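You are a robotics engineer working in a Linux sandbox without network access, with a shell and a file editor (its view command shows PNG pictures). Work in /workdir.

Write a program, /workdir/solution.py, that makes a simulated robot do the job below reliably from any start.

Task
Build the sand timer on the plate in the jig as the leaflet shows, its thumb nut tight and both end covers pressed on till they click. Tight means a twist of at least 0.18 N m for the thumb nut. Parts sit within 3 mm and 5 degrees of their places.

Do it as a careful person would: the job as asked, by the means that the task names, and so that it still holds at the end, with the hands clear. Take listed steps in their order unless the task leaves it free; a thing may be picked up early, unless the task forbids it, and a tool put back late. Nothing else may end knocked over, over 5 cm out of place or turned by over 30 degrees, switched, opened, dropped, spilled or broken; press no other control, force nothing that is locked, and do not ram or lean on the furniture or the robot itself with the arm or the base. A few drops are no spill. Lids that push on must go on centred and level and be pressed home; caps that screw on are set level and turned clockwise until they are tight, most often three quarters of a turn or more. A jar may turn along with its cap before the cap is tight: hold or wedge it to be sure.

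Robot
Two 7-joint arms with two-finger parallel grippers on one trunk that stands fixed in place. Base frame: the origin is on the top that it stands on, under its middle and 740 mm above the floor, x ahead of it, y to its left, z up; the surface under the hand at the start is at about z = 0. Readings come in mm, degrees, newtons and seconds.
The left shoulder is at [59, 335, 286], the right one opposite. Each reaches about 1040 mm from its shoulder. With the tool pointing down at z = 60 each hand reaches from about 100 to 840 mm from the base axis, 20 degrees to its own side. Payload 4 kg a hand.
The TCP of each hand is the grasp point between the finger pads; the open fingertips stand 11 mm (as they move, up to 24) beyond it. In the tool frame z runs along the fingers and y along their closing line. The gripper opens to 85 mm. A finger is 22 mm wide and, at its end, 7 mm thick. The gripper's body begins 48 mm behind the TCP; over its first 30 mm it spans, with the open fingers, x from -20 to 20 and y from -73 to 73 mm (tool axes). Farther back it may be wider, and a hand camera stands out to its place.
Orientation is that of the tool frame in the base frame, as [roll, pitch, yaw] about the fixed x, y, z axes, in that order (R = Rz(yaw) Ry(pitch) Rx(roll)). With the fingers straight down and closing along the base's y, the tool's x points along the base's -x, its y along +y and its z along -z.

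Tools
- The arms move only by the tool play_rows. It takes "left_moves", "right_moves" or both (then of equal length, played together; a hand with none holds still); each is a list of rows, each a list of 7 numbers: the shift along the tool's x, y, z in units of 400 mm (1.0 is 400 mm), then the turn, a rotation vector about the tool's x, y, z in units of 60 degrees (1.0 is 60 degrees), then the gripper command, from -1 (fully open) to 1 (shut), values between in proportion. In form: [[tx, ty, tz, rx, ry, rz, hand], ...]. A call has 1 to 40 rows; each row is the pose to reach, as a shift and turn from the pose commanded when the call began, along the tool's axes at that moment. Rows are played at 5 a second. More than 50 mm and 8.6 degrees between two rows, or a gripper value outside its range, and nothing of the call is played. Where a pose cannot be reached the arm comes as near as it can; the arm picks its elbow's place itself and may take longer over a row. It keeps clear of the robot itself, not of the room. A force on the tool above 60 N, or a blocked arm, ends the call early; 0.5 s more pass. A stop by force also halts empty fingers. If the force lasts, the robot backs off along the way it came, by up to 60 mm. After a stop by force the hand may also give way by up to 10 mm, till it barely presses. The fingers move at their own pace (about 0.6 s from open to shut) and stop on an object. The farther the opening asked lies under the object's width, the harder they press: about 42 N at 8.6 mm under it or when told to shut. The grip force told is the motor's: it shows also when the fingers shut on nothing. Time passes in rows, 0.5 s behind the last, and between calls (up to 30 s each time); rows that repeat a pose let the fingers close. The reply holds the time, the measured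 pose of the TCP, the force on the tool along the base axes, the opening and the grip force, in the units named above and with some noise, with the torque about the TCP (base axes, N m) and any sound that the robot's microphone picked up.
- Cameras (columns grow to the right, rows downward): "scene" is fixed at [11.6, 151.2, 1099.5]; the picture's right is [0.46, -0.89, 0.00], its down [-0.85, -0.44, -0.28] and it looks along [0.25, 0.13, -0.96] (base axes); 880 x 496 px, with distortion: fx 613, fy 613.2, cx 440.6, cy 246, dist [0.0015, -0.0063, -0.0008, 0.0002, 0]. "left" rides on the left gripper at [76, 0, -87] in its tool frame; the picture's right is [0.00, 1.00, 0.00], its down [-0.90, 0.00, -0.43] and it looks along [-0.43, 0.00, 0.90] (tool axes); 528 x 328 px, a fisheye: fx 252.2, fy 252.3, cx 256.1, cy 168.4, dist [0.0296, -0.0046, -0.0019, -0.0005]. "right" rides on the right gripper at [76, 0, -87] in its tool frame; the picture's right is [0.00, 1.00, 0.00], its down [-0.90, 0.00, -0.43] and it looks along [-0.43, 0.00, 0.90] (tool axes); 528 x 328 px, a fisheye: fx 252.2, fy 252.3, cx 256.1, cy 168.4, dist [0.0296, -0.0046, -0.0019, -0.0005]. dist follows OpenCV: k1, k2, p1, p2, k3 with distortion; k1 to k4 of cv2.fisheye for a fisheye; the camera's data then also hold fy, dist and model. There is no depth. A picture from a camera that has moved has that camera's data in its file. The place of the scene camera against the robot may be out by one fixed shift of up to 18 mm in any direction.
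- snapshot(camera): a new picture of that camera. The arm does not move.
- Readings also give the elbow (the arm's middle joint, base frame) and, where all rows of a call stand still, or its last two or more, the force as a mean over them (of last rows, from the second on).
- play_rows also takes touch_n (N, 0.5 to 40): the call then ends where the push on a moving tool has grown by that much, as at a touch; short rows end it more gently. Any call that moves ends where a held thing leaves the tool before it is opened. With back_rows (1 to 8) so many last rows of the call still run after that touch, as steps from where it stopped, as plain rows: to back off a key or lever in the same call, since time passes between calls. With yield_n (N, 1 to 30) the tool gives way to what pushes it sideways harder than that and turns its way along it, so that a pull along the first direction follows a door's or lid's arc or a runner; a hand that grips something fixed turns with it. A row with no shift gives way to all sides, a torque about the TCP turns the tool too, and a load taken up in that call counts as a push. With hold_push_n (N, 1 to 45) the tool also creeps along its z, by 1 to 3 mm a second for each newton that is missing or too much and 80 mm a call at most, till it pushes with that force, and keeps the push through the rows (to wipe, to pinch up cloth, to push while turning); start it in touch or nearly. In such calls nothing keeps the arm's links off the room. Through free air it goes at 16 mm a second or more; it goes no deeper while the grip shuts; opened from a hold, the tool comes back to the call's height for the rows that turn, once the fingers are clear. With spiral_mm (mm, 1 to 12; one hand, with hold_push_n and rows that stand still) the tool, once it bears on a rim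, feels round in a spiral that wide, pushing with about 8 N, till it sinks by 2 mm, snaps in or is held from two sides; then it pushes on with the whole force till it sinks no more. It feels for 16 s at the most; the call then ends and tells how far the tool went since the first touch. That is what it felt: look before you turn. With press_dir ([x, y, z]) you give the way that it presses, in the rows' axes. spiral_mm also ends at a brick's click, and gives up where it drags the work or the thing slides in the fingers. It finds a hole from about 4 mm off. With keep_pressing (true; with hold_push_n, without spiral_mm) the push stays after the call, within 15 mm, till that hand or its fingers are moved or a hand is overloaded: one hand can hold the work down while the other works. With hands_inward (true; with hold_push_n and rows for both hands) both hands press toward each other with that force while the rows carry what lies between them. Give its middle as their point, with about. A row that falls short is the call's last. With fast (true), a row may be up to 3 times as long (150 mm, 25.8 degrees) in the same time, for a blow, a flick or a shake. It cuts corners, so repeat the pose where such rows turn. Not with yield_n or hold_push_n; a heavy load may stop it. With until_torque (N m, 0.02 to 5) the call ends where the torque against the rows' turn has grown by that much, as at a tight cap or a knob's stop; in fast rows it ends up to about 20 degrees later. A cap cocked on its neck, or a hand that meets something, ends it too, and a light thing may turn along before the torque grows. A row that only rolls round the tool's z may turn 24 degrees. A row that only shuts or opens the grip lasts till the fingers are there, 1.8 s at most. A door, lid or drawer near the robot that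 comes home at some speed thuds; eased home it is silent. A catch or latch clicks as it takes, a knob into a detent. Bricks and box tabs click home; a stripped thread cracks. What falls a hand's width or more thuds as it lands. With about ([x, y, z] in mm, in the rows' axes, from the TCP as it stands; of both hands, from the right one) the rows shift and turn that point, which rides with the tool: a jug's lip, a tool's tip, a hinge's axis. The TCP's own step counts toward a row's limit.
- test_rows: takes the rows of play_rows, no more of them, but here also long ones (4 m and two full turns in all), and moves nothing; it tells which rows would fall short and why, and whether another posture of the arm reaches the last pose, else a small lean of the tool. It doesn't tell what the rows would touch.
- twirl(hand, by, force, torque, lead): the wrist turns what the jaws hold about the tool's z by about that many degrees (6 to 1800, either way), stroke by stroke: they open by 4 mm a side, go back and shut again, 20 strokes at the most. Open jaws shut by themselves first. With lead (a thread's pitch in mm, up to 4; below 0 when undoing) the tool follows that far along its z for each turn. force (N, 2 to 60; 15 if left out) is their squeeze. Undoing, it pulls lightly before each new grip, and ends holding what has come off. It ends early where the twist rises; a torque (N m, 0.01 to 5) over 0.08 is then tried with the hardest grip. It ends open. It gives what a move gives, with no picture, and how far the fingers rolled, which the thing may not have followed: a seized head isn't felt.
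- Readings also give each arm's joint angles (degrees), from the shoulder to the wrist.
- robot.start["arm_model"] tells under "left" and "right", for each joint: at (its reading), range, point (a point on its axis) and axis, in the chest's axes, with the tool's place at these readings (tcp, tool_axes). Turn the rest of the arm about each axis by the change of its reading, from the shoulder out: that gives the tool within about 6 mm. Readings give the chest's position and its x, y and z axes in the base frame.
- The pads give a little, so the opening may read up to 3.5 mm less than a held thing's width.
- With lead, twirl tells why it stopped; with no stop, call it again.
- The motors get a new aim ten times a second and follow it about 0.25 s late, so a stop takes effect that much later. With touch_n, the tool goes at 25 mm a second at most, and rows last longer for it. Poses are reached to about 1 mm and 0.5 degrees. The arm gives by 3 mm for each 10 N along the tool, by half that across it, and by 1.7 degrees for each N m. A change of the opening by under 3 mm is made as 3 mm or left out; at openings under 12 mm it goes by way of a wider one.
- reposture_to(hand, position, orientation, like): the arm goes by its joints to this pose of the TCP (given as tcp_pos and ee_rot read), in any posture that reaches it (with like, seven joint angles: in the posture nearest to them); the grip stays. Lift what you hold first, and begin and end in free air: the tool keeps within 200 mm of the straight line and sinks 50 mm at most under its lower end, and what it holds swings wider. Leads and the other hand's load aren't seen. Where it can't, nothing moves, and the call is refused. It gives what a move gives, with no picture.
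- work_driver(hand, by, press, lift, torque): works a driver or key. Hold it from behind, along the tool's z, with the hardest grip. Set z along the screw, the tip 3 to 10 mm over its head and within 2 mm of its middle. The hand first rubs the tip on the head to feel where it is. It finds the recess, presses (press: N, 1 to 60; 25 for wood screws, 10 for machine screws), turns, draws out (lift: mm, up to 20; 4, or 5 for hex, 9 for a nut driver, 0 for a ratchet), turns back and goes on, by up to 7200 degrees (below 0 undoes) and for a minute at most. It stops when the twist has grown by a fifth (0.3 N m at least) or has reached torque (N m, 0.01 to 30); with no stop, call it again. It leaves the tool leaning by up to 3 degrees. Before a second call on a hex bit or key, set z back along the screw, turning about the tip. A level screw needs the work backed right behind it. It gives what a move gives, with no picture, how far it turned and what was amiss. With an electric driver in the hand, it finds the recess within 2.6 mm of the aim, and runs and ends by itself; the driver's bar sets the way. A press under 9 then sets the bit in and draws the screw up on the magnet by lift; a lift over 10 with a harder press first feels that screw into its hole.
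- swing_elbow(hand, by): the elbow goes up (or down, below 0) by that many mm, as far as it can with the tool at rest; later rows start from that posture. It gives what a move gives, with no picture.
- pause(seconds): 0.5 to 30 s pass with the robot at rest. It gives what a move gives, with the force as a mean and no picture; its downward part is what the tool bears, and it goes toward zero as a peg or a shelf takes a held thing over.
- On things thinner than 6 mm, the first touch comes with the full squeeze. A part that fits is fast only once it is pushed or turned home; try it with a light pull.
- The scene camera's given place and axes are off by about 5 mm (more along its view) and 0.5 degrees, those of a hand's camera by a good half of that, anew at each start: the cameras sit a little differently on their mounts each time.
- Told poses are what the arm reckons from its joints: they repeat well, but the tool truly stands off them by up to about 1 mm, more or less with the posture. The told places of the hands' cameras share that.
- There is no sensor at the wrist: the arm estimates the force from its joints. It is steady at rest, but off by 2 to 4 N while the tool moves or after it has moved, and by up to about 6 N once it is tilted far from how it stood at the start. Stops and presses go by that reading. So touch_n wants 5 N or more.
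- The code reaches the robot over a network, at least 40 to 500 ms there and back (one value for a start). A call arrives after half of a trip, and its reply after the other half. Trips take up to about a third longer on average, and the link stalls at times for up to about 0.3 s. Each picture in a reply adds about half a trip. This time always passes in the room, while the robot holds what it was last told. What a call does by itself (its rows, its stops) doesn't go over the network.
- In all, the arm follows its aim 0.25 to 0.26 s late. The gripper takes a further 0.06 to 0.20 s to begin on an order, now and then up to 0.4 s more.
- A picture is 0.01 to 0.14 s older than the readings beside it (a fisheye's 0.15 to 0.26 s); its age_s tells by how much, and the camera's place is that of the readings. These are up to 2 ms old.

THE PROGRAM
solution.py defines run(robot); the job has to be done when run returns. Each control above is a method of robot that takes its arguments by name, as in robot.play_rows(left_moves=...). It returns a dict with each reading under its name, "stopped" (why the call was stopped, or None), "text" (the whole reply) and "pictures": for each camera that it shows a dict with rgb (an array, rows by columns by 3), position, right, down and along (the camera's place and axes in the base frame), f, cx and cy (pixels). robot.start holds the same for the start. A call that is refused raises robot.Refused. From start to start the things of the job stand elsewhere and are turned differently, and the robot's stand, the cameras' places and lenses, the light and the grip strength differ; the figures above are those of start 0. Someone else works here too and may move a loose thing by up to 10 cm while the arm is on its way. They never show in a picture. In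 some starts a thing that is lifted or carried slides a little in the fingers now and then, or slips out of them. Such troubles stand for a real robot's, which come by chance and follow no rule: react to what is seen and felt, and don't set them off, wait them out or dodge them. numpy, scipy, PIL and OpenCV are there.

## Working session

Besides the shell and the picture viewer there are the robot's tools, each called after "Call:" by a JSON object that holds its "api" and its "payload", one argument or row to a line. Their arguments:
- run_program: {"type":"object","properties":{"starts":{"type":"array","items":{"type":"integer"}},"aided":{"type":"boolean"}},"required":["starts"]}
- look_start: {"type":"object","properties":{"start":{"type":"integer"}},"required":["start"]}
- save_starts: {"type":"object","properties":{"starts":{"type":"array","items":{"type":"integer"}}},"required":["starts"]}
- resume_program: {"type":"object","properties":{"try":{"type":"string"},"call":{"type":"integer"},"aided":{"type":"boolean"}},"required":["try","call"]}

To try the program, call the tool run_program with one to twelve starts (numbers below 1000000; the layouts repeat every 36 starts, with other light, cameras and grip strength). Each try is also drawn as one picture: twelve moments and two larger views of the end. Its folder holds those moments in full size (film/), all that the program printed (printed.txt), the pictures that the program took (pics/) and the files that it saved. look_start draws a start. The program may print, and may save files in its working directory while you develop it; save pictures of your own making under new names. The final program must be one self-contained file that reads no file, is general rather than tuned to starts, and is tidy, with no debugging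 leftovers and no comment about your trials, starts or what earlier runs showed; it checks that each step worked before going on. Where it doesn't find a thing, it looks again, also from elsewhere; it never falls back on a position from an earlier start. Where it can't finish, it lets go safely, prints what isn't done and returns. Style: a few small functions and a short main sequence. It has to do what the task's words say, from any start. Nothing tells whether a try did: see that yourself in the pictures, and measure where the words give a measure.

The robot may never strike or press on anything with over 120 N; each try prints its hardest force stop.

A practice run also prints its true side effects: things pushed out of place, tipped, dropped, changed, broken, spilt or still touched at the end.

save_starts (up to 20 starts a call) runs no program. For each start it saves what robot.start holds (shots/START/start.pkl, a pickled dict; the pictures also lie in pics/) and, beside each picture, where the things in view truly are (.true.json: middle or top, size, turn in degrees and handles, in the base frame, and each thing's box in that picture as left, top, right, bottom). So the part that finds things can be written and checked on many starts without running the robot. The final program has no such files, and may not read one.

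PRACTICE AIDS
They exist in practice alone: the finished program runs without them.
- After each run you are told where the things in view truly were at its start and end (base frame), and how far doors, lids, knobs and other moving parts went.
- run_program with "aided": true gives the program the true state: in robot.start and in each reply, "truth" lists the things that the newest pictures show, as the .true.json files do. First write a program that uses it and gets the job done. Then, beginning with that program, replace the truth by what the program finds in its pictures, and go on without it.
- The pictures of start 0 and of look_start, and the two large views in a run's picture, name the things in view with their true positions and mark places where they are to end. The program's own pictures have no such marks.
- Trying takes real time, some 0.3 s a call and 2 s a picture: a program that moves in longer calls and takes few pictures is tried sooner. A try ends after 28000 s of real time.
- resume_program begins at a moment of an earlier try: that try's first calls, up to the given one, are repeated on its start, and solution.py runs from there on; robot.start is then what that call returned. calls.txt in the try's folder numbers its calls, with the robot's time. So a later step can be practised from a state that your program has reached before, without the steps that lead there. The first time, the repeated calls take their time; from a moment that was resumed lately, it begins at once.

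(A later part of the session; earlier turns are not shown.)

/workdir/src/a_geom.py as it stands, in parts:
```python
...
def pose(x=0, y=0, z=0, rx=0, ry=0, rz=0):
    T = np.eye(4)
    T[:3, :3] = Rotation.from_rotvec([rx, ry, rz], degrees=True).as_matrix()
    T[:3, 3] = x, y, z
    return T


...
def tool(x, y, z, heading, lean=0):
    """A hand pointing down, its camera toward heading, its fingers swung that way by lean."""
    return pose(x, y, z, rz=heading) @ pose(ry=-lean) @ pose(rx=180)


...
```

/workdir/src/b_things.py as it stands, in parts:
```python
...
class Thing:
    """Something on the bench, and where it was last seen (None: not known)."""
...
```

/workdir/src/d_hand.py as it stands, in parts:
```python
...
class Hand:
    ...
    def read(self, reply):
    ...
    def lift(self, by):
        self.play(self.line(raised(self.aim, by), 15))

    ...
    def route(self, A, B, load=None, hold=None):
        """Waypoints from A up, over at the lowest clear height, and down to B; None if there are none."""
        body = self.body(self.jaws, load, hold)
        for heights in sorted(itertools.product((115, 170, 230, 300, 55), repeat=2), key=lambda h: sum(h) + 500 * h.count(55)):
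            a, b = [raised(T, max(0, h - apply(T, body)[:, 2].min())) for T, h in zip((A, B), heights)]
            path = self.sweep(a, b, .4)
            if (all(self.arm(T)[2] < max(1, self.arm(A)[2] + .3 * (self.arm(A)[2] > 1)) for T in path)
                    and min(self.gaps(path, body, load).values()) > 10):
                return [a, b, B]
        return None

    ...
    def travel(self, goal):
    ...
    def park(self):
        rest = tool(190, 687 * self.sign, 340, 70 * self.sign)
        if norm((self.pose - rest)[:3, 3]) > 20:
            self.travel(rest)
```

View /workdir/w/a.png

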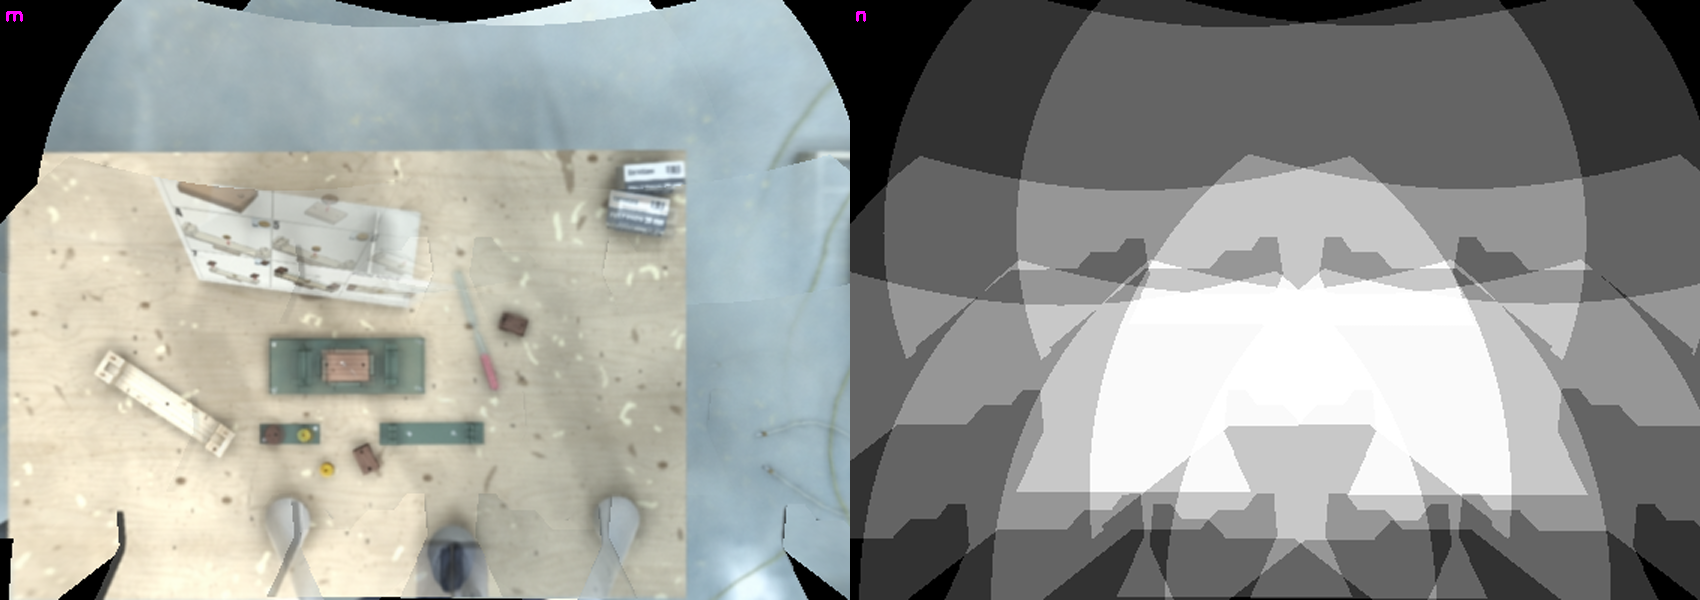

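```bash
cd /workdir && python3 - <<'E'
s=open('src/d_hand.py').read()
s=s.replace("itertools.product((115, 170, 230, 300, 55), repeat=2), key=lambda h: sum(h) + 500 * h.count(55))","itertools.product((65, 110, 160, 230, 300), repeat=2), key=sum)")
open('src/d_hand.py','w').write(s)
E
cat > w/collect2.py <<'E'
import pickle
def run(robot):
    things=[Thing('robot')];things[0].pose=np.eye(4)
    H=[Hand(robot,s,things) for s in('left','right')];V=[];mounts={h.side:h.mount for h in H}
    def look(h,tag):
        v=h.look();V.append((tag,v.picture,v.tool,v.opening,h.side))
    try:
        for h in H:
            h.lift(380-h.pose[2,3]);h.park()
        for h in H:
            for x,y,lean in [(230,480,12),(460,330,12),(690,130,22),(250,130,12)]:
                h.travel(tool(x,y*h.sign,380,0,lean));look(h,'survey')
            h.park()
    finally: pickle.dump((V,mounts),open('survey.pkl','wb'))
E
cat src/a_geom.py src/b_things.py src/d_hand.py w/collect2.py > solution.py
```

```text
(no output)
```

Call:
{"api": "run_program", "payload": {
  "starts": [0,1,2,3,4,5,6,7,8,9,10,11],
  "aided": true
}}

```text
start 0: the program ran to its end; ended at 61 s after 32 calls; force stops 0; side effects: none; picture: runs/013_start0/film.png
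truly, at the start (base frame, mm): spacer disc middle [235.0, 358.0, 16.0], turned -90.0 degrees; brass washer middle [235.0, 292.0, 15.0], turned -90.0 degrees; scale board middle [295.0, 568.0, 25.0], turned -124.0 degrees; sand glass middle [440.0, -49.0, 9.0], turned -162.0 degrees; thumb nut middle [165.0, 250.0, 6.0], turned 176.0 degrees; end cover middle [187.0, 172.0, 9.0], turned 116.0 degrees; end cover middle [451.0, -125.0, 9.0], turned 162.0 degrees; wall plate middle [370.0, 210.0, 34.0], turned -90.0 degrees; leaflet middle [611.0, 284.0, 133.0], turned -98.0 degrees
truly, at the end (base frame, mm): spacer disc middle [235.0, 358.0, 16.0], turned -90.0 degrees; brass washer middle [235.0, 292.0, 15.0], turned -90.0 degrees; scale board middle [295.0, 568.0, 25.0], turned -124.0 degrees; sand glass middle [440.0, -49.0, 9.0], turned -162.0 degrees; thumb nut middle [165.0, 250.0, 6.0], turned 176.0 degrees; end cover middle [187.0, 172.0, 9.0], turned 116.0 degrees; end cover middle [451.0, -125.0, 9.0], turned 162.0 degrees

start 1: the program ran to its end; ended at 58 s after 31 calls; force stops 0; side effects: none; picture: runs/013_start1/film.png
truly, at the start (base frame, mm): spacer disc middle [235.0, 208.0, 16.0], turned -90.0 degrees; brass washer middle [242.0, 146.0, 15.0], turned -78.0 degrees; scale board middle [500.0, 342.0, 25.0], turned 105.0 degrees; sand glass middle [355.0, -173.0, 16.0], turned 49.0 degrees; thumb nut middle [261.0, 48.0, 6.0], turned 33.0 degrees; end cover middle [166.0, 33.0, 9.0], turned -78.0 degrees; end cover middle [401.0, -316.0, 9.0], turned 103.0 degrees; leaflet middle [685.0, 7.0, 133.0], turned -90.0 degrees; wall plate middle [370.0, 60.0, 34.0], turned -90.0 degrees
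truly, at the end (base frame, mm): spacer disc middle [235.0, 208.0, 16.0], turned -90.0 degrees; brass washer middle [242.0, 146.0, 15.0], turned -78.0 degrees; scale board middle [500.0, 342.0, 25.0], turned 105.0 degrees; sand glass middle [355.0, -173.0, 16.0], turned 49.0 degrees; thumb nut middle [261.0, 48.0, 6.0], turned 33.0 degrees; end cover middle [166.0, 33.0, 9.0], turned -78.0 degrees; end cover middle [401.0, -316.0, 9.0], turned 103.0 degrees

start 2: the program ran to its end; ended at 78 s after 33 calls; force stops 0; side effects: none; picture: runs/013_start2/film.png
truly, at the start (base frame, mm): spacer disc middle [185.0, 158.0, 16.0], turned -90.0 degrees; brass washer middle [188.0, 91.0, 15.0], turned -89.0 degrees; scale board middle [367.0, 325.0, 25.0], turned -50.0 degrees; sand glass middle [376.0, -224.0, 9.0], turned -9.0 degrees; thumb nut middle [206.0, 12.0, 6.0], turned 124.0 degrees; end cover middle [126.0, 15.0, 9.0], turned -67.0 degrees; end cover middle [333.0, -309.0, 9.0], turned 24.0 degrees; leaflet middle [615.0, 74.0, 133.0], turned -94.0 degrees; wall plate middle [320.0, 10.0, 34.0], turned -90.0 degrees
truly, at the end (base frame, mm): spacer disc middle [185.0, 158.0, 16.0], turned -90.0 degrees; brass washer middle [188.0, 91.0, 15.0], turned -89.0 degrees; scale board middle [367.0, 325.0, 25.0], turned -50.0 degrees; sand glass middle [376.0, -224.0, 9.0], turned -9.0 degrees; thumb nut middle [206.0, 12.0, 6.0], turned 124.0 degrees; end cover middle [126.0, 15.0, 9.0], turned -67.0 degrees; end cover middle [333.0, -309.0, 9.0], turned 24.0 degrees

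start 3: the program ran to its end; ended at 65 s after 34 calls; force stops 0; side effects: none; picture: runs/013_start3/film.png
truly, at the start (base frame, mm): spacer disc middle [658.0, 115.0, 16.0], turned 180.0 degrees; brass washer middle [592.0, 115.0, 15.0], turned 180.0 degrees; scale board middle [835.0, -44.0, 25.0], turned 36.0 degrees; sand glass middle [162.0, 81.0, 9.0], turned 113.0 degrees; thumb nut middle [532.0, 65.0, 6.0], turned -177.0 degrees; end cover middle [343.0, 201.0, 9.0], turned -153.0 degrees; end cover middle [289.0, -94.0, 9.0], turned -175.0 degrees; leaflet middle [575.0, -290.0, 133.0], turned -179.0 degrees; wall plate middle [510.0, -20.0, 34.0], turned 180.0 degrees
truly, at the end (base frame, mm): spacer disc middle [658.0, 115.0, 16.0], turned 180.0 degrees; brass washer middle [592.0, 115.0, 15.0], turned 180.0 degrees; scale board middle [835.0, -44.0, 25.0], turned 36.0 degrees; sand glass middle [162.0, 81.0, 9.0], turned 113.0 degrees; thumb nut middle [532.0, 65.0, 6.0], turned -177.0 degrees; end cover middle [343.0, 201.0, 9.0], turned -153.0 degrees; end cover middle [289.0, -94.0, 9.0], turned -175.0 degrees

start 4: the program ran to its end; ended at 59 s after 32 calls; force stops 0; side effects: none; picture: runs/013_start4/film.png
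truly, at the start (base frame, mm): spacer disc middle [235.0, 308.0, 16.0], turned -90.0 degrees; brass washer middle [235.0, 242.0, 15.0], turned -90.0 degrees; scale board middle [381.0, 488.0, 25.0], turned 17.0 degrees; sand glass middle [335.0, -258.0, 9.0], turned 40.0 degrees; thumb nut middle [169.0, 234.0, 6.0], turned 7.0 degrees; end cover middle [494.0, 43.0, 9.0], turned 39.0 degrees; end cover middle [254.0, -213.0, 9.0], turned 32.0 degrees; wall plate middle [370.0, 160.0, 34.0], turned -90.0 degrees; leaflet middle [662.0, 140.0, 133.0], turned -96.0 degrees
truly, at the end (base frame, mm): spacer disc middle [235.0, 308.0, 16.0], turned -90.0 degrees; brass washer middle [235.0, 242.0, 15.0], turned -90.0 degrees; scale board middle [381.0, 488.0, 25.0], turned 17.0 degrees; sand glass middle [335.0, -258.0, 9.0], turned 40.0 degrees; thumb nut middle [169.0, 234.0, 6.0], turned 7.0 degrees; end cover middle [494.0, 43.0, 9.0], turned 39.0 degrees; end cover middle [254.0, -213.0, 9.0], turned 32.0 degrees

start 5: the program ran to its end; ended at 77 s after 32 calls; force stops 0; side effects: none; picture: runs/013_start5/film.png
truly, at the start (base frame, mm): spacer disc middle [235.0, 258.0, 16.0], turned -90.0 degrees; brass washer middle [235.0, 192.0, 15.0], turned -90.0 degrees; scale board middle [442.0, 447.0, 25.0], turned 111.0 degrees; sand glass middle [363.0, -105.0, 16.0], turned -51.0 degrees; thumb nut middle [327.0, 311.0, 6.0], turned 143.0 degrees; end cover middle [187.0, 80.0, 9.0], turned 163.0 degrees; end cover middle [358.0, -248.0, 9.0], turned -157.0 degrees; wall plate middle [370.0, 110.0, 34.0], turned -90.0 degrees; leaflet middle [638.0, 11.0, 133.0], turned -102.0 degrees
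truly, at the end (base frame, mm): spacer disc middle [235.0, 258.0, 16.0], turned -90.0 degrees; brass washer middle [235.0, 192.0, 15.0], turned -90.0 degrees; scale board middle [442.0, 447.0, 25.0], turned 111.0 degrees; sand glass middle [363.0, -105.0, 16.0], turned -51.0 degrees; thumb nut middle [327.0, 311.0, 6.0], turned 143.0 degrees; end cover middle [187.0, 80.0, 9.0], turned 163.0 degrees; end cover middle [358.0, -248.0, 9.0], turned -157.0 degrees

start 6: the program ran to its end; ended at 77 s after 33 calls; force stops 0; side effects: none; picture: runs/013_start6/film.png
truly, at the start (base frame, mm): spacer disc middle [185.0, 258.0, 16.0], turned -90.0 degrees; brass washer middle [185.0, 192.0, 15.0], turned -90.0 degrees; scale board middle [355.0, 405.0, 25.0], turned -144.0 degrees; sand glass middle [338.0, -243.0, 9.0], turned -115.0 degrees; thumb nut middle [205.0, 115.0, 6.0], turned 121.0 degrees; end cover middle [376.0, -68.0, 9.0], turned -100.0 degrees; end cover middle [212.0, -214.0, 9.0], turned 77.0 degrees; leaflet middle [574.0, 58.0, 133.0], turned -84.0 degrees; wall plate middle [320.0, 110.0, 34.0], turned -90.0 degrees
truly, at the end (base frame, mm): spacer disc middle [185.0, 258.0, 16.0], turned -90.0 degrees; brass washer middle [185.0, 192.0, 15.0], turned -90.0 degrees; scale board middle [355.0, 405.0, 25.0], turned -144.0 degrees; sand glass middle [338.0, -243.0, 9.0], turned -115.0 degrees; thumb nut middle [205.0, 115.0, 6.0], turned 121.0 degrees; end cover middle [376.0, -68.0, 9.0], turned -100.0 degrees; end cover middle [212.0, -214.0, 9.0], turned 77.0 degrees

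start 7: the program ran to its end; ended at 60 s after 33 calls; force stops 0; side effects: none; picture: runs/013_start7/film.png
truly, at the start (base frame, mm): spacer disc middle [185.0, 358.0, 16.0], turned -90.0 degrees; brass washer middle [185.0, 292.0, 15.0], turned -90.0 degrees; scale board middle [414.0, 565.0, 25.0], turned -137.0 degrees; sand glass middle [217.0, 198.0, 9.0], turned 92.0 degrees; thumb nut middle [89.0, 231.0, 6.0], turned -7.0 degrees; end cover middle [282.0, 0.0, 9.0], turned -51.0 degrees; end cover middle [301.0, -106.0, 9.0], turned -165.0 degrees; leaflet middle [576.0, 117.0, 133.0], turned -102.0 degrees; wall plate middle [320.0, 210.0, 34.0], turned -90.0 degrees
truly, at the end (base frame, mm): spacer disc middle [185.0, 358.0, 16.0], turned -90.0 degrees; brass washer middle [185.0, 292.0, 15.0], turned -90.0 degrees; scale board middle [414.0, 565.0, 25.0], turned -137.0 degrees; sand glass middle [217.0, 198.0, 9.0], turned 92.0 degrees; thumb nut middle [89.0, 231.0, 6.0], turned -7.0 degrees; end cover middle [282.0, 0.0, 9.0], turned -51.0 degrees; end cover middle [301.0, -106.0, 9.0], turned -165.0 degrees

start 8: the program ran to its end; ended at 62 s after 32 calls; force stops 0; side effects: none; picture: runs/013_start8/film.png
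truly, at the start (base frame, mm): spacer disc middle [235.0, 359.0, 16.0], turned -93.0 degrees; brass washer middle [225.0, 290.0, 15.0], turned -91.0 degrees; scale board middle [352.0, 552.0, 25.0], turned 25.0 degrees; sand glass middle [292.0, 8.0, 13.0], turned 178.0 degrees; thumb nut middle [196.0, 179.0, 6.0], turned 138.0 degrees; end cover middle [123.0, 217.0, 9.0], turned -31.0 degrees; end cover middle [458.0, -154.0, 9.0], turned 85.0 degrees; leaflet middle [569.0, 173.0, 133.0], turned -82.0 degrees; wall plate middle [370.0, 210.0, 34.0], turned -90.0 degrees
truly, at the end (base frame, mm): spacer disc middle [235.0, 359.0, 16.0], turned -93.0 degrees; brass washer middle [225.0, 290.0, 15.0], turned -91.0 degrees; scale board middle [352.0, 552.0, 25.0], turned 25.0 degrees; sand glass middle [292.0, 8.0, 13.0], turned 178.0 degrees; thumb nut middle [196.0, 179.0, 6.0], turned 138.0 degrees; end cover middle [123.0, 217.0, 9.0], turned -31.0 degrees; end cover middle [458.0, -154.0, 9.0], turned 85.0 degrees

start 9: the program ran to its end; ended at 61 s after 33 calls; force stops 0; side effects: none; picture: runs/013_start9/film.png
truly, at the start (base frame, mm): spacer disc middle [658.0, 115.0, 16.0], turned -180.0 degrees; brass washer middle [592.0, 115.0, 15.0], turned -180.0 degrees; scale board middle [768.0, 86.0, 25.0], turned -96.0 degrees; sand glass middle [250.0, -73.0, 15.0], turned 1.0 degrees; thumb nut middle [535.0, 164.0, 6.0], turned -164.0 degrees; end cover middle [286.0, -7.0, 9.0], turned 13.0 degrees; end cover middle [134.0, 39.0, 9.0], turned -76.0 degrees; leaflet middle [590.0, -261.0, 133.0], turned -165.0 degrees; wall plate middle [510.0, -20.0, 34.0], turned -180.0 degrees
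truly, at the end (base frame, mm): spacer disc middle [658.0, 115.0, 16.0], turned -180.0 degrees; brass washer middle [592.0, 115.0, 15.0], turned -180.0 degrees; scale board middle [768.0, 86.0, 25.0], turned -96.0 degrees; sand glass middle [250.0, -73.0, 15.0], turned 1.0 degrees; thumb nut middle [535.0, 164.0, 6.0], turned -164.0 degrees; end cover middle [286.0, -7.0, 9.0], turned 13.0 degrees; end cover middle [134.0, 39.0, 9.0], turned -76.0 degrees

start 10: the program ran to its end; ended at 62 s after 32 calls; force stops 0; side effects: none; picture: runs/013_start10/film.png
truly, at the start (base frame, mm): spacer disc middle [235.0, 308.0, 16.0], turned -90.0 degrees; brass washer middle [235.0, 242.0, 15.0], turned -90.0 degrees; scale board middle [326.0, 464.0, 25.0], turned 39.0 degrees; sand glass middle [432.0, -67.0, 16.0], turned -71.0 degrees; thumb nut middle [158.0, -16.0, 6.0], turned 141.0 degrees; end cover middle [337.0, -30.0, 9.0], turned -79.0 degrees; end cover middle [288.0, -215.0, 9.0], turned -43.0 degrees; wall plate middle [370.0, 160.0, 34.0], turned -90.0 degrees; leaflet middle [656.0, 160.0, 133.0], turned -86.0 degrees
truly, at the end (base frame, mm): spacer disc middle [235.0, 308.0, 16.0], turned -90.0 degrees; brass washer middle [235.0, 242.0, 15.0], turned -90.0 degrees; scale board middle [326.0, 464.0, 25.0], turned 39.0 degrees; sand glass middle [432.0, -67.0, 16.0], turned -71.0 degrees; thumb nut middle [158.0, -16.0, 6.0], turned 141.0 degrees; end cover middle [337.0, -30.0, 9.0], turned -79.0 degrees; end cover middle [288.0, -215.0, 9.0], turned -43.0 degrees

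start 11: the program ran to its end; ended at 59 s after 32 calls; force stops 0; side effects: none; picture: runs/013_start11/film.png
truly, at the start (base frame, mm): spacer disc middle [234.0, 313.0, 16.0], turned -90.0 degrees; brass washer middle [235.0, 242.0, 15.0], turned -90.0 degrees; scale board middle [416.0, 424.0, 25.0], turned 178.0 degrees; sand glass middle [196.0, 189.0, 15.0], turned -176.0 degrees; thumb nut middle [280.0, 282.0, 6.0], turned 163.0 degrees; end cover middle [387.0, -102.0, 9.0], turned -131.0 degrees; end cover middle [320.0, -232.0, 9.0], turned -54.0 degrees; wall plate middle [370.0, 160.0, 34.0], turned -90.0 degrees; leaflet middle [604.0, 26.0, 133.0], turned -93.0 degrees
truly, at the end (base frame, mm): spacer disc middle [234.0, 313.0, 16.0], turned -90.0 degrees; brass washer middle [235.0, 242.0, 15.0], turned -90.0 degrees; scale board middle [416.0, 424.0, 25.0], turned 178.0 degrees; sand glass middle [196.0, 189.0, 15.0], turned -176.0 degrees; thumb nut middle [280.0, 282.0, 6.0], turned 163.0 degrees; end cover middle [387.0, -102.0, 9.0], turned -131.0 degrees; end cover middle [320.0, -232.0, 9.0], turned -54.0 degrees
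```

Call:
{"api": "run_program", "payload": {
  "starts": [12,13,14,15,16,17,18,19,20,21,22,23],
  "aided": true
}}

```text
start 12: the program ran to its end; ended at 76 s after 35 calls; force stops 0; side effects: none; picture: runs/014_start12/film.png
truly, at the start (base frame, mm): spacer disc middle [235.0, 208.0, 16.0], turned -90.0 degrees; brass washer middle [228.0, 143.0, 15.0], turned -95.0 degrees; scale board middle [347.0, 369.0, 25.0], turned 9.0 degrees; sand glass middle [325.0, -255.0, 9.0], turned 94.0 degrees; thumb nut middle [290.0, 87.0, 6.0], turned 156.0 degrees; end cover middle [167.0, 70.0, 9.0], turned 163.0 degrees; end cover middle [519.0, -251.0, 9.0], turned 38.0 degrees; wall plate middle [370.0, 60.0, 34.0], turned -90.0 degrees; leaflet middle [677.0, 105.0, 133.0], turned -89.0 degrees
truly, at the end (base frame, mm): spacer disc middle [235.0, 208.0, 16.0], turned -90.0 degrees; brass washer middle [228.0, 143.0, 15.0], turned -95.0 degrees; scale board middle [347.0, 369.0, 25.0], turned 9.0 degrees; sand glass middle [325.0, -255.0, 9.0], turned 94.0 degrees; thumb nut middle [290.0, 87.0, 6.0], turned 156.0 degrees; end cover middle [167.0, 70.0, 9.0], turned 163.0 degrees; end cover middle [519.0, -251.0, 9.0], turned 38.0 degrees

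start 13: the program ran to its end; ended at 77 s after 36 calls; force stops 0; side effects: none; picture: runs/014_start13/film.png
truly, at the start (base frame, mm): spacer disc middle [185.0, 208.0, 16.0], turned -90.0 degrees; brass washer middle [185.0, 142.0, 15.0], turned -90.0 degrees; scale board middle [261.0, 389.0, 25.0], turned 39.0 degrees; sand glass middle [213.0, 31.0, 18.0], turned 110.0 degrees; thumb nut middle [152.0, 38.0, 6.0], turned 46.0 degrees; end cover middle [454.0, -221.0, 9.0], turned -5.0 degrees; end cover middle [300.0, -183.0, 9.0], turned 33.0 degrees; wall plate middle [320.0, 60.0, 34.0], turned -90.0 degrees; leaflet middle [624.0, -5.0, 133.0], turned -87.0 degrees
truly, at the end (base frame, mm): spacer disc middle [185.0, 208.0, 16.0], turned -90.0 degrees; brass washer middle [185.0, 142.0, 15.0], turned -90.0 degrees; scale board middle [261.0, 389.0, 25.0], turned 39.0 degrees; sand glass middle [213.0, 31.0, 18.0], turned 110.0 degrees; thumb nut middle [152.0, 38.0, 6.0], turned 46.0 degrees; end cover middle [454.0, -221.0, 9.0], turned -5.0 degrees; end cover middle [300.0, -183.0, 9.0], turned 33.0 degrees

start 14: the program ran to its end; ended at 61 s after 32 calls; force stops 0; side effects: none; picture: runs/014_start14/film.png
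truly, at the start (base frame, mm): spacer disc middle [392.0, -65.0, 16.0], turned 0.0 degrees; brass washer middle [455.0, -59.0, 15.0], turned 1.0 degrees; scale board middle [218.0, 47.0, 25.0], turned -72.0 degrees; sand glass middle [691.0, 120.0, 19.0], turned -103.0 degrees; thumb nut middle [504.0, -9.0, 6.0], turned -132.0 degrees; end cover middle [549.0, -89.0, 9.0], turned 144.0 degrees; end cover middle [876.0, -121.0, 9.0], turned 127.0 degrees; leaflet middle [423.0, 354.0, 133.0], turned -2.0 degrees; wall plate middle [540.0, 70.0, 34.0], turned 0.0 degrees
truly, at the end (base frame, mm): spacer disc middle [392.0, -65.0, 16.0], turned 0.0 degrees; brass washer middle [455.0, -59.0, 15.0], turned 1.0 degrees; scale board middle [218.0, 47.0, 25.0], turned -72.0 degrees; sand glass middle [691.0, 120.0, 19.0], turned -103.0 degrees; thumb nut middle [504.0, -9.0, 6.0], turned -132.0 degrees; end cover middle [549.0, -89.0, 9.0], turned 144.0 degrees; end cover middle [876.0, -121.0, 9.0], turned 127.0 degrees

start 15: the program ran to its end; ended at 64 s after 32 calls; force stops 0; side effects: none; picture: runs/014_start15/film.png
truly, at the start (base frame, mm): spacer disc middle [235.0, 258.0, 16.0], turned -90.0 degrees; brass washer middle [232.0, 189.0, 15.0], turned -87.0 degrees; scale board middle [315.0, 465.0, 25.0], turned 50.0 degrees; sand glass middle [336.0, -10.0, 21.0], turned -1.0 degrees; thumb nut middle [293.0, -239.0, 6.0], turned -36.0 degrees; end cover middle [113.0, -9.0, 9.0], turned -58.0 degrees; end cover middle [383.0, -115.0, 9.0], turned 15.0 degrees; wall plate middle [370.0, 110.0, 34.0], turned -90.0 degrees; leaflet middle [631.0, 97.0, 133.0], turned -91.0 degrees
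truly, at the end (base frame, mm): spacer disc middle [235.0, 258.0, 16.0], turned -90.0 degrees; brass washer middle [232.0, 189.0, 15.0], turned -87.0 degrees; scale board middle [315.0, 465.0, 25.0], turned 50.0 degrees; sand glass middle [336.0, -10.0, 21.0], turned -1.0 degrees; thumb nut middle [293.0, -239.0, 6.0], turned -36.0 degrees; end cover middle [113.0, -9.0, 9.0], turned -58.0 degrees; end cover middle [383.0, -115.0, 9.0], turned 15.0 degrees

start 16: the program ran to its end; ended at 63 s after 32 calls; force stops 0; side effects: none; picture: runs/014_start16/film.png
truly, at the start (base frame, mm): spacer disc middle [135.0, 258.0, 16.0], turned -90.0 degrees; brass washer middle [135.0, 192.0, 15.0], turned -90.0 degrees; scale board middle [273.0, 446.0, 25.0], turned 74.0 degrees; sand glass middle [390.0, -173.0, 9.0], turned -170.0 degrees; thumb nut middle [41.0, 229.0, 6.0], turned 44.0 degrees; end cover middle [162.0, 103.0, 9.0], turned 132.0 degrees; end cover middle [360.0, -149.0, 9.0], turned -91.0 degrees; leaflet middle [535.0, 162.0, 133.0], turned -92.0 degrees; wall plate middle [270.0, 110.0, 34.0], turned -90.0 degrees
truly, at the end (base frame, mm): spacer disc middle [135.0, 258.0, 16.0], turned -90.0 degrees; brass washer middle [135.0, 192.0, 15.0], turned -90.0 degrees; scale board middle [273.0, 446.0, 25.0], turned 74.0 degrees; sand glass middle [390.0, -173.0, 9.0], turned -170.0 degrees; thumb nut middle [41.0, 229.0, 6.0], turned 44.0 degrees; end cover middle [162.0, 103.0, 9.0], turned 132.0 degrees; end cover middle [360.0, -149.0, 9.0], turned -91.0 degrees

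start 17: the program ran to its end; ended at 57 s after 32 calls; force stops 0; side effects: none; picture: runs/014_start17/film.png
truly, at the start (base frame, mm): spacer disc middle [185.0, 358.0, 16.0], turned -90.0 degrees; brass washer middle [185.0, 292.0, 15.0], turned -90.0 degrees; scale board middle [195.0, 474.0, 25.0], turned -165.0 degrees; sand glass middle [385.0, -73.0, 9.0], turned 50.0 degrees; thumb nut middle [120.0, 45.0, 6.0], turned 67.0 degrees; end cover middle [172.0, 209.0, 9.0], turned 153.0 degrees; end cover middle [301.0, -29.0, 9.0], turned -63.0 degrees; wall plate middle [320.0, 210.0, 34.0], turned -90.0 degrees; leaflet middle [554.0, 316.0, 133.0], turned -90.0 degrees
truly, at the end (base frame, mm): spacer disc middle [185.0, 358.0, 16.0], turned -90.0 degrees; brass washer middle [185.0, 292.0, 15.0], turned -90.0 degrees; scale board middle [195.0, 474.0, 25.0], turned -165.0 degrees; sand glass middle [385.0, -73.0, 9.0], turned 50.0 degrees; thumb nut middle [120.0, 45.0, 6.0], turned 67.0 degrees; end cover middle [172.0, 209.0, 9.0], turned 153.0 degrees; end cover middle [301.0, -29.0, 9.0], turned -63.0 degrees

start 18: the program ran to its end; ended at 64 s after 32 calls; force stops 0; side effects: none; picture: runs/014_start18/film.png
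truly, at the start (base frame, mm): spacer disc middle [608.0, 65.0, 16.0], turned -180.0 degrees; brass washer middle [542.0, 65.0, 15.0], turned -180.0 degrees; scale board middle [744.0, 79.0, 25.0], turned 117.0 degrees; sand glass middle [290.0, -57.0, 19.0], turned 109.0 degrees; thumb nut middle [479.0, 113.0, 6.0], turned -40.0 degrees; end cover middle [353.0, 219.0, 9.0], turned -56.0 degrees; end cover middle [145.0, -35.0, 9.0], turned -4.0 degrees; leaflet middle [561.0, -297.0, 133.0], turned -180.0 degrees; wall plate middle [460.0, -70.0, 34.0], turned -180.0 degrees
truly, at the end (base frame, mm): spacer disc middle [608.0, 65.0, 16.0], turned -180.0 degrees; brass washer middle [542.0, 65.0, 15.0], turned -180.0 degrees; scale board middle [744.0, 79.0, 25.0], turned 117.0 degrees; sand glass middle [290.0, -57.0, 19.0], turned 109.0 degrees; thumb nut middle [479.0, 113.0, 6.0], turned -40.0 degrees; end cover middle [353.0, 219.0, 9.0], turned -56.0 degrees; end cover middle [145.0, -35.0, 9.0], turned -4.0 degrees

start 19: the program ran to its end; ended at 70 s after 32 calls; force stops 0; side effects: none; picture: runs/014_start19/film.png
truly, at the start (base frame, mm): spacer disc middle [185.0, 208.0, 16.0], turned -90.0 degrees; brass washer middle [190.0, 138.0, 15.0], turned -90.0 degrees; scale board middle [417.0, 319.0, 25.0], turned -12.0 degrees; sand glass middle [185.0, -235.0, 9.0], turned -2.0 degrees; thumb nut middle [227.0, 13.0, 6.0], turned 93.0 degrees; end cover middle [373.0, -203.0, 9.0], turned 154.0 degrees; end cover middle [176.0, -270.0, 9.0], turned 16.0 degrees; leaflet middle [552.0, -73.0, 133.0], turned -93.0 degrees; wall plate middle [320.0, 60.0, 34.0], turned -90.0 degrees
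truly, at the end (base frame, mm): spacer disc middle [185.0, 208.0, 16.0], turned -90.0 degrees; brass washer middle [190.0, 138.0, 15.0], turned -90.0 degrees; scale board middle [417.0, 319.0, 25.0], turned -12.0 degrees; sand glass middle [185.0, -235.0, 9.0], turned -2.0 degrees; thumb nut middle [227.0, 13.0, 6.0], turned 93.0 degrees; end cover middle [373.0, -203.0, 9.0], turned 154.0 degrees; end cover middle [176.0, -270.0, 9.0], turned 16.0 degrees

start 20: the program ran to its end; ended at 63 s after 32 calls; force stops 0; side effects: none; picture: runs/014_start20/film.png
truly, at the start (base frame, mm): spacer disc middle [135.0, 158.0, 16.0], turned -90.0 degrees; brass washer middle [132.0, 93.0, 15.0], turned -87.0 degrees; scale board middle [291.0, 242.0, 25.0], turned -3.0 degrees; sand glass middle [303.0, -343.0, 9.0], turned 85.0 degrees; thumb nut middle [300.0, 332.0, 6.0], turned -87.0 degrees; end cover middle [185.0, -135.0, 9.0], turned 158.0 degrees; end cover middle [205.0, -227.0, 9.0], turned 97.0 degrees; leaflet middle [477.0, -109.0, 133.0], turned -86.0 degrees; wall plate middle [270.0, 10.0, 34.0], turned -90.0 degrees
truly, at the end (base frame, mm): spacer disc middle [135.0, 158.0, 16.0], turned -90.0 degrees; brass washer middle [132.0, 93.0, 15.0], turned -87.0 degrees; scale board middle [291.0, 242.0, 25.0], turned -3.0 degrees; sand glass middle [303.0, -343.0, 9.0], turned 85.0 degrees; thumb nut middle [300.0, 332.0, 6.0], turned -87.0 degrees; end cover middle [185.0, -135.0, 9.0], turned 158.0 degrees; end cover middle [205.0, -227.0, 9.0], turned 97.0 degrees

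start 21: the program ran to its end; ended at 71 s after 33 calls; force stops 0; side effects: none; picture: runs/014_start21/film.png
truly, at the start (base frame, mm): spacer disc middle [392.0, -65.0, 16.0], turned 0.0 degrees; brass washer middle [458.0, -65.0, 15.0], turned 0.0 degrees; scale board middle [239.0, 59.0, 25.0], turned -60.0 degrees; sand glass middle [459.0, -113.0, 21.0], turned 92.0 degrees; thumb nut middle [570.0, -16.0, 6.0], turned -109.0 degrees; end cover middle [744.0, 196.0, 9.0], turned -89.0 degrees; end cover middle [902.0, -23.0, 9.0], turned 172.0 degrees; leaflet middle [437.0, 341.0, 133.0], turned -9.0 degrees; wall plate middle [540.0, 70.0, 34.0], turned 0.0 degrees
truly, at the end (base frame, mm): spacer disc middle [392.0, -65.0, 16.0], turned 0.0 degrees; brass washer middle [458.0, -65.0, 15.0], turned 0.0 degrees; scale board middle [239.0, 59.0, 25.0], turned -60.0 degrees; sand glass middle [459.0, -113.0, 21.0], turned 92.0 degrees; thumb nut middle [570.0, -16.0, 6.0], turned -109.0 degrees; end cover middle [744.0, 196.0, 9.0], turned -89.0 degrees; end cover middle [902.0, -23.0, 9.0], turned 172.0 degrees

start 22: the program ran to its end; ended at 68 s after 32 calls; force stops 0; side effects: none; picture: runs/014_start22/film.png
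truly, at the start (base frame, mm): spacer disc middle [235.0, 258.0, 16.0], turned -90.0 degrees; brass washer middle [235.0, 192.0, 15.0], turned -90.0 degrees; scale board middle [394.0, 451.0, 25.0], turned 148.0 degrees; sand glass middle [420.0, -99.0, 9.0], turned -136.0 degrees; thumb nut middle [135.0, 128.0, 6.0], turned -14.0 degrees; end cover middle [448.0, -136.0, 9.0], turned -66.0 degrees; end cover middle [240.0, -226.0, 9.0], turned 29.0 degrees; wall plate middle [370.0, 110.0, 34.0], turned -90.0 degrees; leaflet middle [662.0, 208.0, 133.0], turned -89.0 degrees
truly, at the end (base frame, mm): spacer disc middle [235.0, 258.0, 16.0], turned -90.0 degrees; brass washer middle [235.0, 192.0, 15.0], turned -90.0 degrees; scale board middle [394.0, 451.0, 25.0], turned 148.0 degrees; sand glass middle [420.0, -99.0, 9.0], turned -136.0 degrees; thumb nut middle [135.0, 128.0, 6.0], turned -14.0 degrees; end cover middle [448.0, -136.0, 9.0], turned -66.0 degrees; end cover middle [240.0, -226.0, 9.0], turned 29.0 degrees

start 23: the program ran to its end; ended at 67 s after 32 calls; force stops 0; side effects: none; picture: runs/014_start23/film.png
truly, at the start (base frame, mm): spacer disc middle [235.0, 258.0, 16.0], turned -90.0 degrees; brass washer middle [235.0, 192.0, 15.0], turned -90.0 degrees; scale board middle [435.0, 395.0, 25.0], turned -13.0 degrees; sand glass middle [287.0, -153.0, 13.0], turned -168.0 degrees; thumb nut middle [137.0, 122.0, 6.0], turned -90.0 degrees; end cover middle [86.0, 49.0, 9.0], turned -144.0 degrees; end cover middle [254.0, -250.0, 9.0], turned 140.0 degrees; wall plate middle [370.0, 110.0, 34.0], turned -90.0 degrees; leaflet middle [604.0, 51.0, 133.0], turned -81.0 degrees
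truly, at the end (base frame, mm): spacer disc middle [235.0, 258.0, 16.0], turned -90.0 degrees; brass washer middle [235.0, 192.0, 15.0], turned -90.0 degrees; scale board middle [435.0, 395.0, 25.0], turned -13.0 degrees; sand glass middle [287.0, -153.0, 13.0], turned -168.0 degrees; thumb nut middle [137.0, 122.0, 6.0], turned -90.0 degrees; end cover middle [86.0, 49.0, 9.0], turned -144.0 degrees; end cover middle [254.0, -250.0, 9.0], turned 140.0 degrees
```

Call:
{"api": "run_program", "payload": {
  "starts": [24,25,26,27,28,29,30,31,32,33,34,35],
  "aided": true
}}

```text
start 24: the program ran to its end; ended at 61 s after 33 calls; force stops 0; side effects: none; picture: runs/015_start24/film.png
truly, at the start (base frame, mm): spacer disc middle [508.0, 65.0, 16.0], turned 180.0 degrees; brass washer middle [441.0, 71.0, 15.0], turned -178.0 degrees; scale board middle [693.0, -120.0, 25.0], turned 18.0 degrees; sand glass middle [222.0, -111.0, 20.0], turned 93.0 degrees; thumb nut middle [362.0, 212.0, 6.0], turned -146.0 degrees; end cover middle [357.0, 103.0, 9.0], turned -179.0 degrees; end cover middle [43.0, 142.0, 9.0], turned -67.0 degrees; wall plate middle [360.0, -70.0, 34.0], turned 180.0 degrees; leaflet middle [368.0, -368.0, 133.0], turned -178.0 degrees
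truly, at the end (base frame, mm): spacer disc middle [508.0, 65.0, 16.0], turned 180.0 degrees; brass washer middle [441.0, 71.0, 15.0], turned -178.0 degrees; scale board middle [693.0, -120.0, 25.0], turned 18.0 degrees; sand glass middle [222.0, -111.0, 20.0], turned 93.0 degrees; thumb nut middle [362.0, 212.0, 6.0], turned -146.0 degrees; end cover middle [357.0, 103.0, 9.0], turned -179.0 degrees; end cover middle [43.0, 142.0, 9.0], turned -67.0 degrees

start 25: the program ran to its end; ended at 60 s after 32 calls; force stops 0; side effects: none; picture: runs/015_start25/film.png
truly, at the start (base frame, mm): spacer disc middle [185.0, 358.0, 16.0], turned -90.0 degrees; brass washer middle [185.0, 292.0, 15.0], turned -90.0 degrees; scale board middle [352.0, 545.0, 25.0], turned 110.0 degrees; sand glass middle [303.0, -91.0, 9.0], turned -56.0 degrees; thumb nut middle [70.0, 167.0, 6.0], turned 45.0 degrees; end cover middle [87.0, 57.0, 9.0], turned -67.0 degrees; end cover middle [291.0, -139.0, 9.0], turned -126.0 degrees; leaflet middle [545.0, 192.0, 133.0], turned -90.0 degrees; wall plate middle [320.0, 210.0, 34.0], turned -90.0 degrees
truly, at the end (base frame, mm): spacer disc middle [185.0, 358.0, 16.0], turned -90.0 degrees; brass washer middle [185.0, 292.0, 15.0], turned -90.0 degrees; scale board middle [352.0, 545.0, 25.0], turned 110.0 degrees; sand glass middle [303.0, -91.0, 9.0], turned -56.0 degrees; thumb nut middle [70.0, 167.0, 6.0], turned 45.0 degrees; end cover middle [87.0, 57.0, 9.0], turned -67.0 degrees; end cover middle [291.0, -139.0, 9.0], turned -126.0 degrees

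start 26: the program ran to its end; ended at 70 s after 33 calls; force stops 0; side effects: none; picture: runs/015_start26/film.png
truly, at the start (base frame, mm): spacer disc middle [184.0, 315.0, 16.0], turned -87.0 degrees; brass washer middle [185.0, 242.0, 15.0], turned -90.0 degrees; scale board middle [389.0, 420.0, 25.0], turned -2.0 degrees; sand glass middle [258.0, -41.0, 12.0], turned -45.0 degrees; thumb nut middle [238.0, 344.0, 6.0], turned 166.0 degrees; end cover middle [414.0, -39.0, 9.0], turned -68.0 degrees; end cover middle [238.0, -187.0, 9.0], turned 33.0 degrees; leaflet middle [569.0, 138.0, 133.0], turned -92.0 degrees; wall plate middle [320.0, 160.0, 34.0], turned -90.0 degrees
truly, at the end (base frame, mm): spacer disc middle [184.0, 315.0, 16.0], turned -87.0 degrees; brass washer middle [185.0, 242.0, 15.0], turned -90.0 degrees; scale board middle [389.0, 420.0, 25.0], turned -2.0 degrees; sand glass middle [258.0, -41.0, 12.0], turned -45.0 degrees; thumb nut middle [238.0, 344.0, 6.0], turned 166.0 degrees; end cover middle [414.0, -39.0, 9.0], turned -68.0 degrees; end cover middle [238.0, -187.0, 9.0], turned 33.0 degrees

start 27: the program ran to its end; ended at 61 s after 33 calls; force stops 0; side effects: none; picture: runs/015_start27/film.png
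truly, at the start (base frame, mm): spacer disc middle [235.0, 208.0, 16.0], turned -90.0 degrees; brass washer middle [235.0, 142.0, 15.0], turned -90.0 degrees; scale board middle [274.0, 379.0, 25.0], turned 45.0 degrees; sand glass middle [258.0, -68.0, 17.0], turned -176.0 degrees; thumb nut middle [344.0, -129.0, 6.0], turned 161.0 degrees; end cover middle [506.0, -133.0, 9.0], turned 104.0 degrees; end cover middle [272.0, -255.0, 9.0], turned -75.0 degrees; leaflet middle [580.0, 128.0, 133.0], turned -91.0 degrees; wall plate middle [370.0, 60.0, 34.0], turned -90.0 degrees
truly, at the end (base frame, mm): spacer disc middle [235.0, 208.0, 16.0], turned -90.0 degrees; brass washer middle [235.0, 142.0, 15.0], turned -90.0 degrees; scale board middle [274.0, 379.0, 25.0], turned 45.0 degrees; sand glass middle [258.0, -68.0, 17.0], turned -176.0 degrees; thumb nut middle [344.0, -129.0, 6.0], turned 161.0 degrees; end cover middle [506.0, -133.0, 9.0], turned 104.0 degrees; end cover middle [272.0, -255.0, 9.0], turned -75.0 degrees

start 28: the program ran to its end; ended at 84 s after 37 calls; force stops 0; side effects: none; picture: runs/015_start28/film.png
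truly, at the start (base frame, mm): spacer disc middle [185.0, 158.0, 16.0], turned -90.0 degrees; brass washer middle [185.0, 92.0, 15.0], turned -90.0 degrees; scale board middle [338.0, 232.0, 25.0], turned 175.0 degrees; sand glass middle [227.0, -187.0, 17.0], turned -157.0 degrees; thumb nut middle [113.0, 232.0, 6.0], turned -27.0 degrees; end cover middle [35.0, -97.0, 9.0], turned -43.0 degrees; end cover middle [280.0, -304.0, 9.0], turned -26.0 degrees; leaflet middle [551.0, -60.0, 133.0], turned -100.0 degrees; wall plate middle [320.0, 10.0, 34.0], turned -90.0 degrees
truly, at the end (base frame, mm): spacer disc middle [185.0, 158.0, 16.0], turned -90.0 degrees; brass washer middle [185.0, 92.0, 15.0], turned -90.0 degrees; scale board middle [338.0, 232.0, 25.0], turned 175.0 degrees; sand glass middle [227.0, -187.0, 17.0], turned -157.0 degrees; thumb nut middle [113.0, 232.0, 6.0], turned -27.0 degrees; end cover middle [35.0, -97.0, 9.0], turned -43.0 degrees; end cover middle [280.0, -304.0, 9.0], turned -26.0 degrees

start 29: the program ran to its end; ended at 60 s after 32 calls; force stops 0; side effects: none; picture: runs/015_start29/film.png
truly, at the start (base frame, mm): spacer disc middle [185.0, 208.0, 16.0], turned -90.0 degrees; brass washer middle [188.0, 144.0, 15.0], turned -81.0 degrees; scale board middle [316.0, 419.0, 25.0], turned 59.0 degrees; sand glass middle [383.0, -273.0, 9.0], turned -178.0 degrees; thumb nut middle [267.0, 246.0, 6.0], turned 54.0 degrees; end cover middle [82.0, -134.0, 9.0], turned -117.0 degrees; end cover middle [390.0, -186.0, 9.0], turned -139.0 degrees; leaflet middle [541.0, -24.0, 133.0], turned -89.0 degrees; wall plate middle [320.0, 60.0, 34.0], turned -90.0 degrees
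truly, at the end (base frame, mm): spacer disc middle [185.0, 208.0, 16.0], turned -90.0 degrees; brass washer middle [188.0, 144.0, 15.0], turned -81.0 degrees; scale board middle [316.0, 419.0, 25.0], turned 59.0 degrees; sand glass middle [383.0, -273.0, 9.0], turned -178.0 degrees; thumb nut middle [267.0, 246.0, 6.0], turned 54.0 degrees; end cover middle [82.0, -134.0, 9.0], turned -117.0 degrees; end cover middle [390.0, -186.0, 9.0], turned -139.0 degrees

start 30: the program ran to its end; ended at 62 s after 33 calls; force stops 0; side effects: none; picture: runs/015_start30/film.png
truly, at the start (base frame, mm): spacer disc middle [447.0, -116.0, 16.0], turned 2.0 degrees; brass washer middle [508.0, -115.0, 15.0], turned 0.0 degrees; scale board middle [311.0, -141.0, 25.0], turned 106.0 degrees; sand glass middle [638.0, -147.0, 9.0], turned 180.0 degrees; thumb nut middle [403.0, 91.0, 6.0], turned -144.0 degrees; end cover middle [749.0, -195.0, 9.0], turned 98.0 degrees; end cover middle [846.0, 93.0, 9.0], turned 4.0 degrees; leaflet middle [639.0, 284.0, 133.0], turned -7.0 degrees; wall plate middle [590.0, 20.0, 34.0], turned 0.0 degrees
truly, at the end (base frame, mm): spacer disc middle [447.0, -116.0, 16.0], turned 2.0 degrees; brass washer middle [508.0, -115.0, 15.0], turned 0.0 degrees; scale board middle [311.0, -141.0, 25.0], turned 106.0 degrees; sand glass middle [638.0, -147.0, 9.0], turned 180.0 degrees; thumb nut middle [403.0, 91.0, 6.0], turned -144.0 degrees; end cover middle [749.0, -195.0, 9.0], turned 98.0 degrees; end cover middle [846.0, 93.0, 9.0], turned 4.0 degrees

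start 31: the program ran to its end; ended at 65 s after 32 calls; force stops 0; side effects: none; picture: runs/015_start31/film.png
truly, at the start (base frame, mm): spacer disc middle [235.0, 108.0, 16.0], turned -90.0 degrees; brass washer middle [235.0, 42.0, 15.0], turned -90.0 degrees; scale board middle [377.0, 339.0, 25.0], turned 46.0 degrees; sand glass middle [238.0, -77.0, 13.0], turned 122.0 degrees; thumb nut middle [141.0, -101.0, 6.0], turned 113.0 degrees; end cover middle [284.0, -66.0, 9.0], turned -161.0 degrees; end cover middle [374.0, -334.0, 9.0], turned 69.0 degrees; wall plate middle [370.0, -40.0, 34.0], turned -90.0 degrees; leaflet middle [644.0, 35.0, 133.0], turned -102.0 degrees
truly, at the end (base frame, mm): spacer disc middle [235.0, 108.0, 16.0], turned -90.0 degrees; brass washer middle [235.0, 42.0, 15.0], turned -90.0 degrees; scale board middle [377.0, 339.0, 25.0], turned 46.0 degrees; sand glass middle [238.0, -77.0, 13.0], turned 122.0 degrees; thumb nut middle [141.0, -101.0, 6.0], turned 113.0 degrees; end cover middle [284.0, -66.0, 9.0], turned -161.0 degrees; end cover middle [374.0, -334.0, 9.0], turned 69.0 degrees

start 32: the program ran to its end; ended at 60 s after 34 calls; force stops 0; side effects: none; picture: runs/015_start32/film.png
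truly, at the start (base frame, mm): spacer disc middle [235.0, 308.0, 16.0], turned -90.0 degrees; brass washer middle [235.0, 242.0, 15.0], turned -90.0 degrees; scale board middle [302.0, 481.0, 25.0], turned -56.0 degrees; sand glass middle [418.0, -119.0, 9.0], turned 71.0 degrees; thumb nut middle [143.0, -86.0, 6.0], turned -156.0 degrees; end cover middle [320.0, -57.0, 9.0], turned 72.0 degrees; end cover middle [316.0, -147.0, 9.0], turned -79.0 degrees; wall plate middle [370.0, 160.0, 34.0], turned -90.0 degrees; leaflet middle [640.0, 172.0, 133.0], turned -89.0 degrees
truly, at the end (base frame, mm): spacer disc middle [235.0, 308.0, 16.0], turned -90.0 degrees; brass washer middle [235.0, 242.0, 15.0], turned -90.0 degrees; scale board middle [302.0, 481.0, 25.0], turned -56.0 degrees; sand glass middle [418.0, -119.0, 9.0], turned 71.0 degrees; thumb nut middle [143.0, -86.0, 6.0], turned -156.0 degrees; end cover middle [320.0, -57.0, 9.0], turned 72.0 degrees; end cover middle [316.0, -147.0, 9.0], turned -79.0 degrees

start 33: the program ran to its end; ended at 69 s after 34 calls; force stops 0; side effects: none; picture: runs/015_start33/film.png
truly, at the start (base frame, mm): spacer disc middle [235.0, 208.0, 16.0], turned -90.0 degrees; brass washer middle [235.0, 142.0, 15.0], turned -90.0 degrees; scale board middle [341.0, 357.0, 25.0], turned -18.0 degrees; sand glass middle [393.0, -265.0, 9.0], turned -112.0 degrees; thumb nut middle [115.0, -155.0, 6.0], turned -53.0 degrees; end cover middle [367.0, -158.0, 9.0], turned -74.0 degrees; end cover middle [475.0, -192.0, 9.0], turned 32.0 degrees; wall plate middle [370.0, 60.0, 34.0], turned -90.0 degrees; leaflet middle [620.0, 143.0, 133.0], turned -90.0 degrees
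truly, at the end (base frame, mm): spacer disc middle [235.0, 208.0, 16.0], turned -90.0 degrees; brass washer middle [235.0, 142.0, 15.0], turned -90.0 degrees; scale board middle [341.0, 357.0, 25.0], turned -18.0 degrees; sand glass middle [393.0, -265.0, 9.0], turned -112.0 degrees; thumb nut middle [115.0, -155.0, 6.0], turned -53.0 degrees; end cover middle [367.0, -158.0, 9.0], turned -74.0 degrees; end cover middle [475.0, -192.0, 9.0], turned 32.0 degrees

start 34: the program ran to its end; ended at 66 s after 32 calls; force stops 0; side effects: none; picture: runs/015_start34/film.png
truly, at the start (base frame, mm): spacer disc middle [235.0, 308.0, 16.0], turned -90.0 degrees; brass washer middle [235.0, 242.0, 15.0], turned -90.0 degrees; scale board middle [378.0, 518.0, 25.0], turned 61.0 degrees; sand glass middle [371.0, 2.0, 19.0], turned -29.0 degrees; thumb nut middle [282.0, 303.0, 6.0], turned -88.0 degrees; end cover middle [220.0, 120.0, 9.0], turned 105.0 degrees; end cover middle [394.0, -211.0, 9.0], turned -40.0 degrees; wall plate middle [370.0, 160.0, 34.0], turned -90.0 degrees; leaflet middle [653.0, 71.0, 133.0], turned -90.0 degrees
truly, at the end (base frame, mm): spacer disc middle [235.0, 308.0, 16.0], turned -90.0 degrees; brass washer middle [235.0, 242.0, 15.0], turned -90.0 degrees; scale board middle [378.0, 518.0, 25.0], turned 61.0 degrees; sand glass middle [371.0, 2.0, 19.0], turned -29.0 degrees; thumb nut middle [282.0, 303.0, 6.0], turned -88.0 degrees; end cover middle [220.0, 120.0, 9.0], turned 105.0 degrees; end cover middle [394.0, -211.0, 9.0], turned -40.0 degrees

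start 35: the program ran to its end; ended at 64 s after 33 calls; force stops 0; side effects: none; picture: runs/015_start35/film.png
truly, at the start (base frame, mm): spacer disc middle [392.0, -65.0, 16.0], turned 0.0 degrees; brass washer middle [458.0, -65.0, 15.0], turned 0.0 degrees; scale board middle [455.0, -196.0, 25.0], turned -179.0 degrees; sand glass middle [686.0, 135.0, 9.0], turned -5.0 degrees; thumb nut middle [569.0, -116.0, 6.0], turned -90.0 degrees; end cover middle [730.0, 37.0, 9.0], turned -109.0 degrees; end cover middle [801.0, 61.0, 9.0], turned -11.0 degrees; wall plate middle [540.0, 70.0, 34.0], turned 0.0 degrees; leaflet middle [647.0, 330.0, 133.0], turned -11.0 degrees
truly, at the end (base frame, mm): spacer disc middle [392.0, -65.0, 16.0], turned 0.0 degrees; brass washer middle [458.0, -65.0, 15.0], turned 0.0 degrees; scale board middle [455.0, -196.0, 25.0], turned -179.0 degrees; sand glass middle [686.0, 135.0, 9.0], turned -5.0 degrees; thumb nut middle [569.0, -116.0, 6.0], turned -90.0 degrees; end cover middle [730.0, 37.0, 9.0], turned -109.0 degrees; end cover middle [801.0, 61.0, 9.0], turned -11.0 degrees
```

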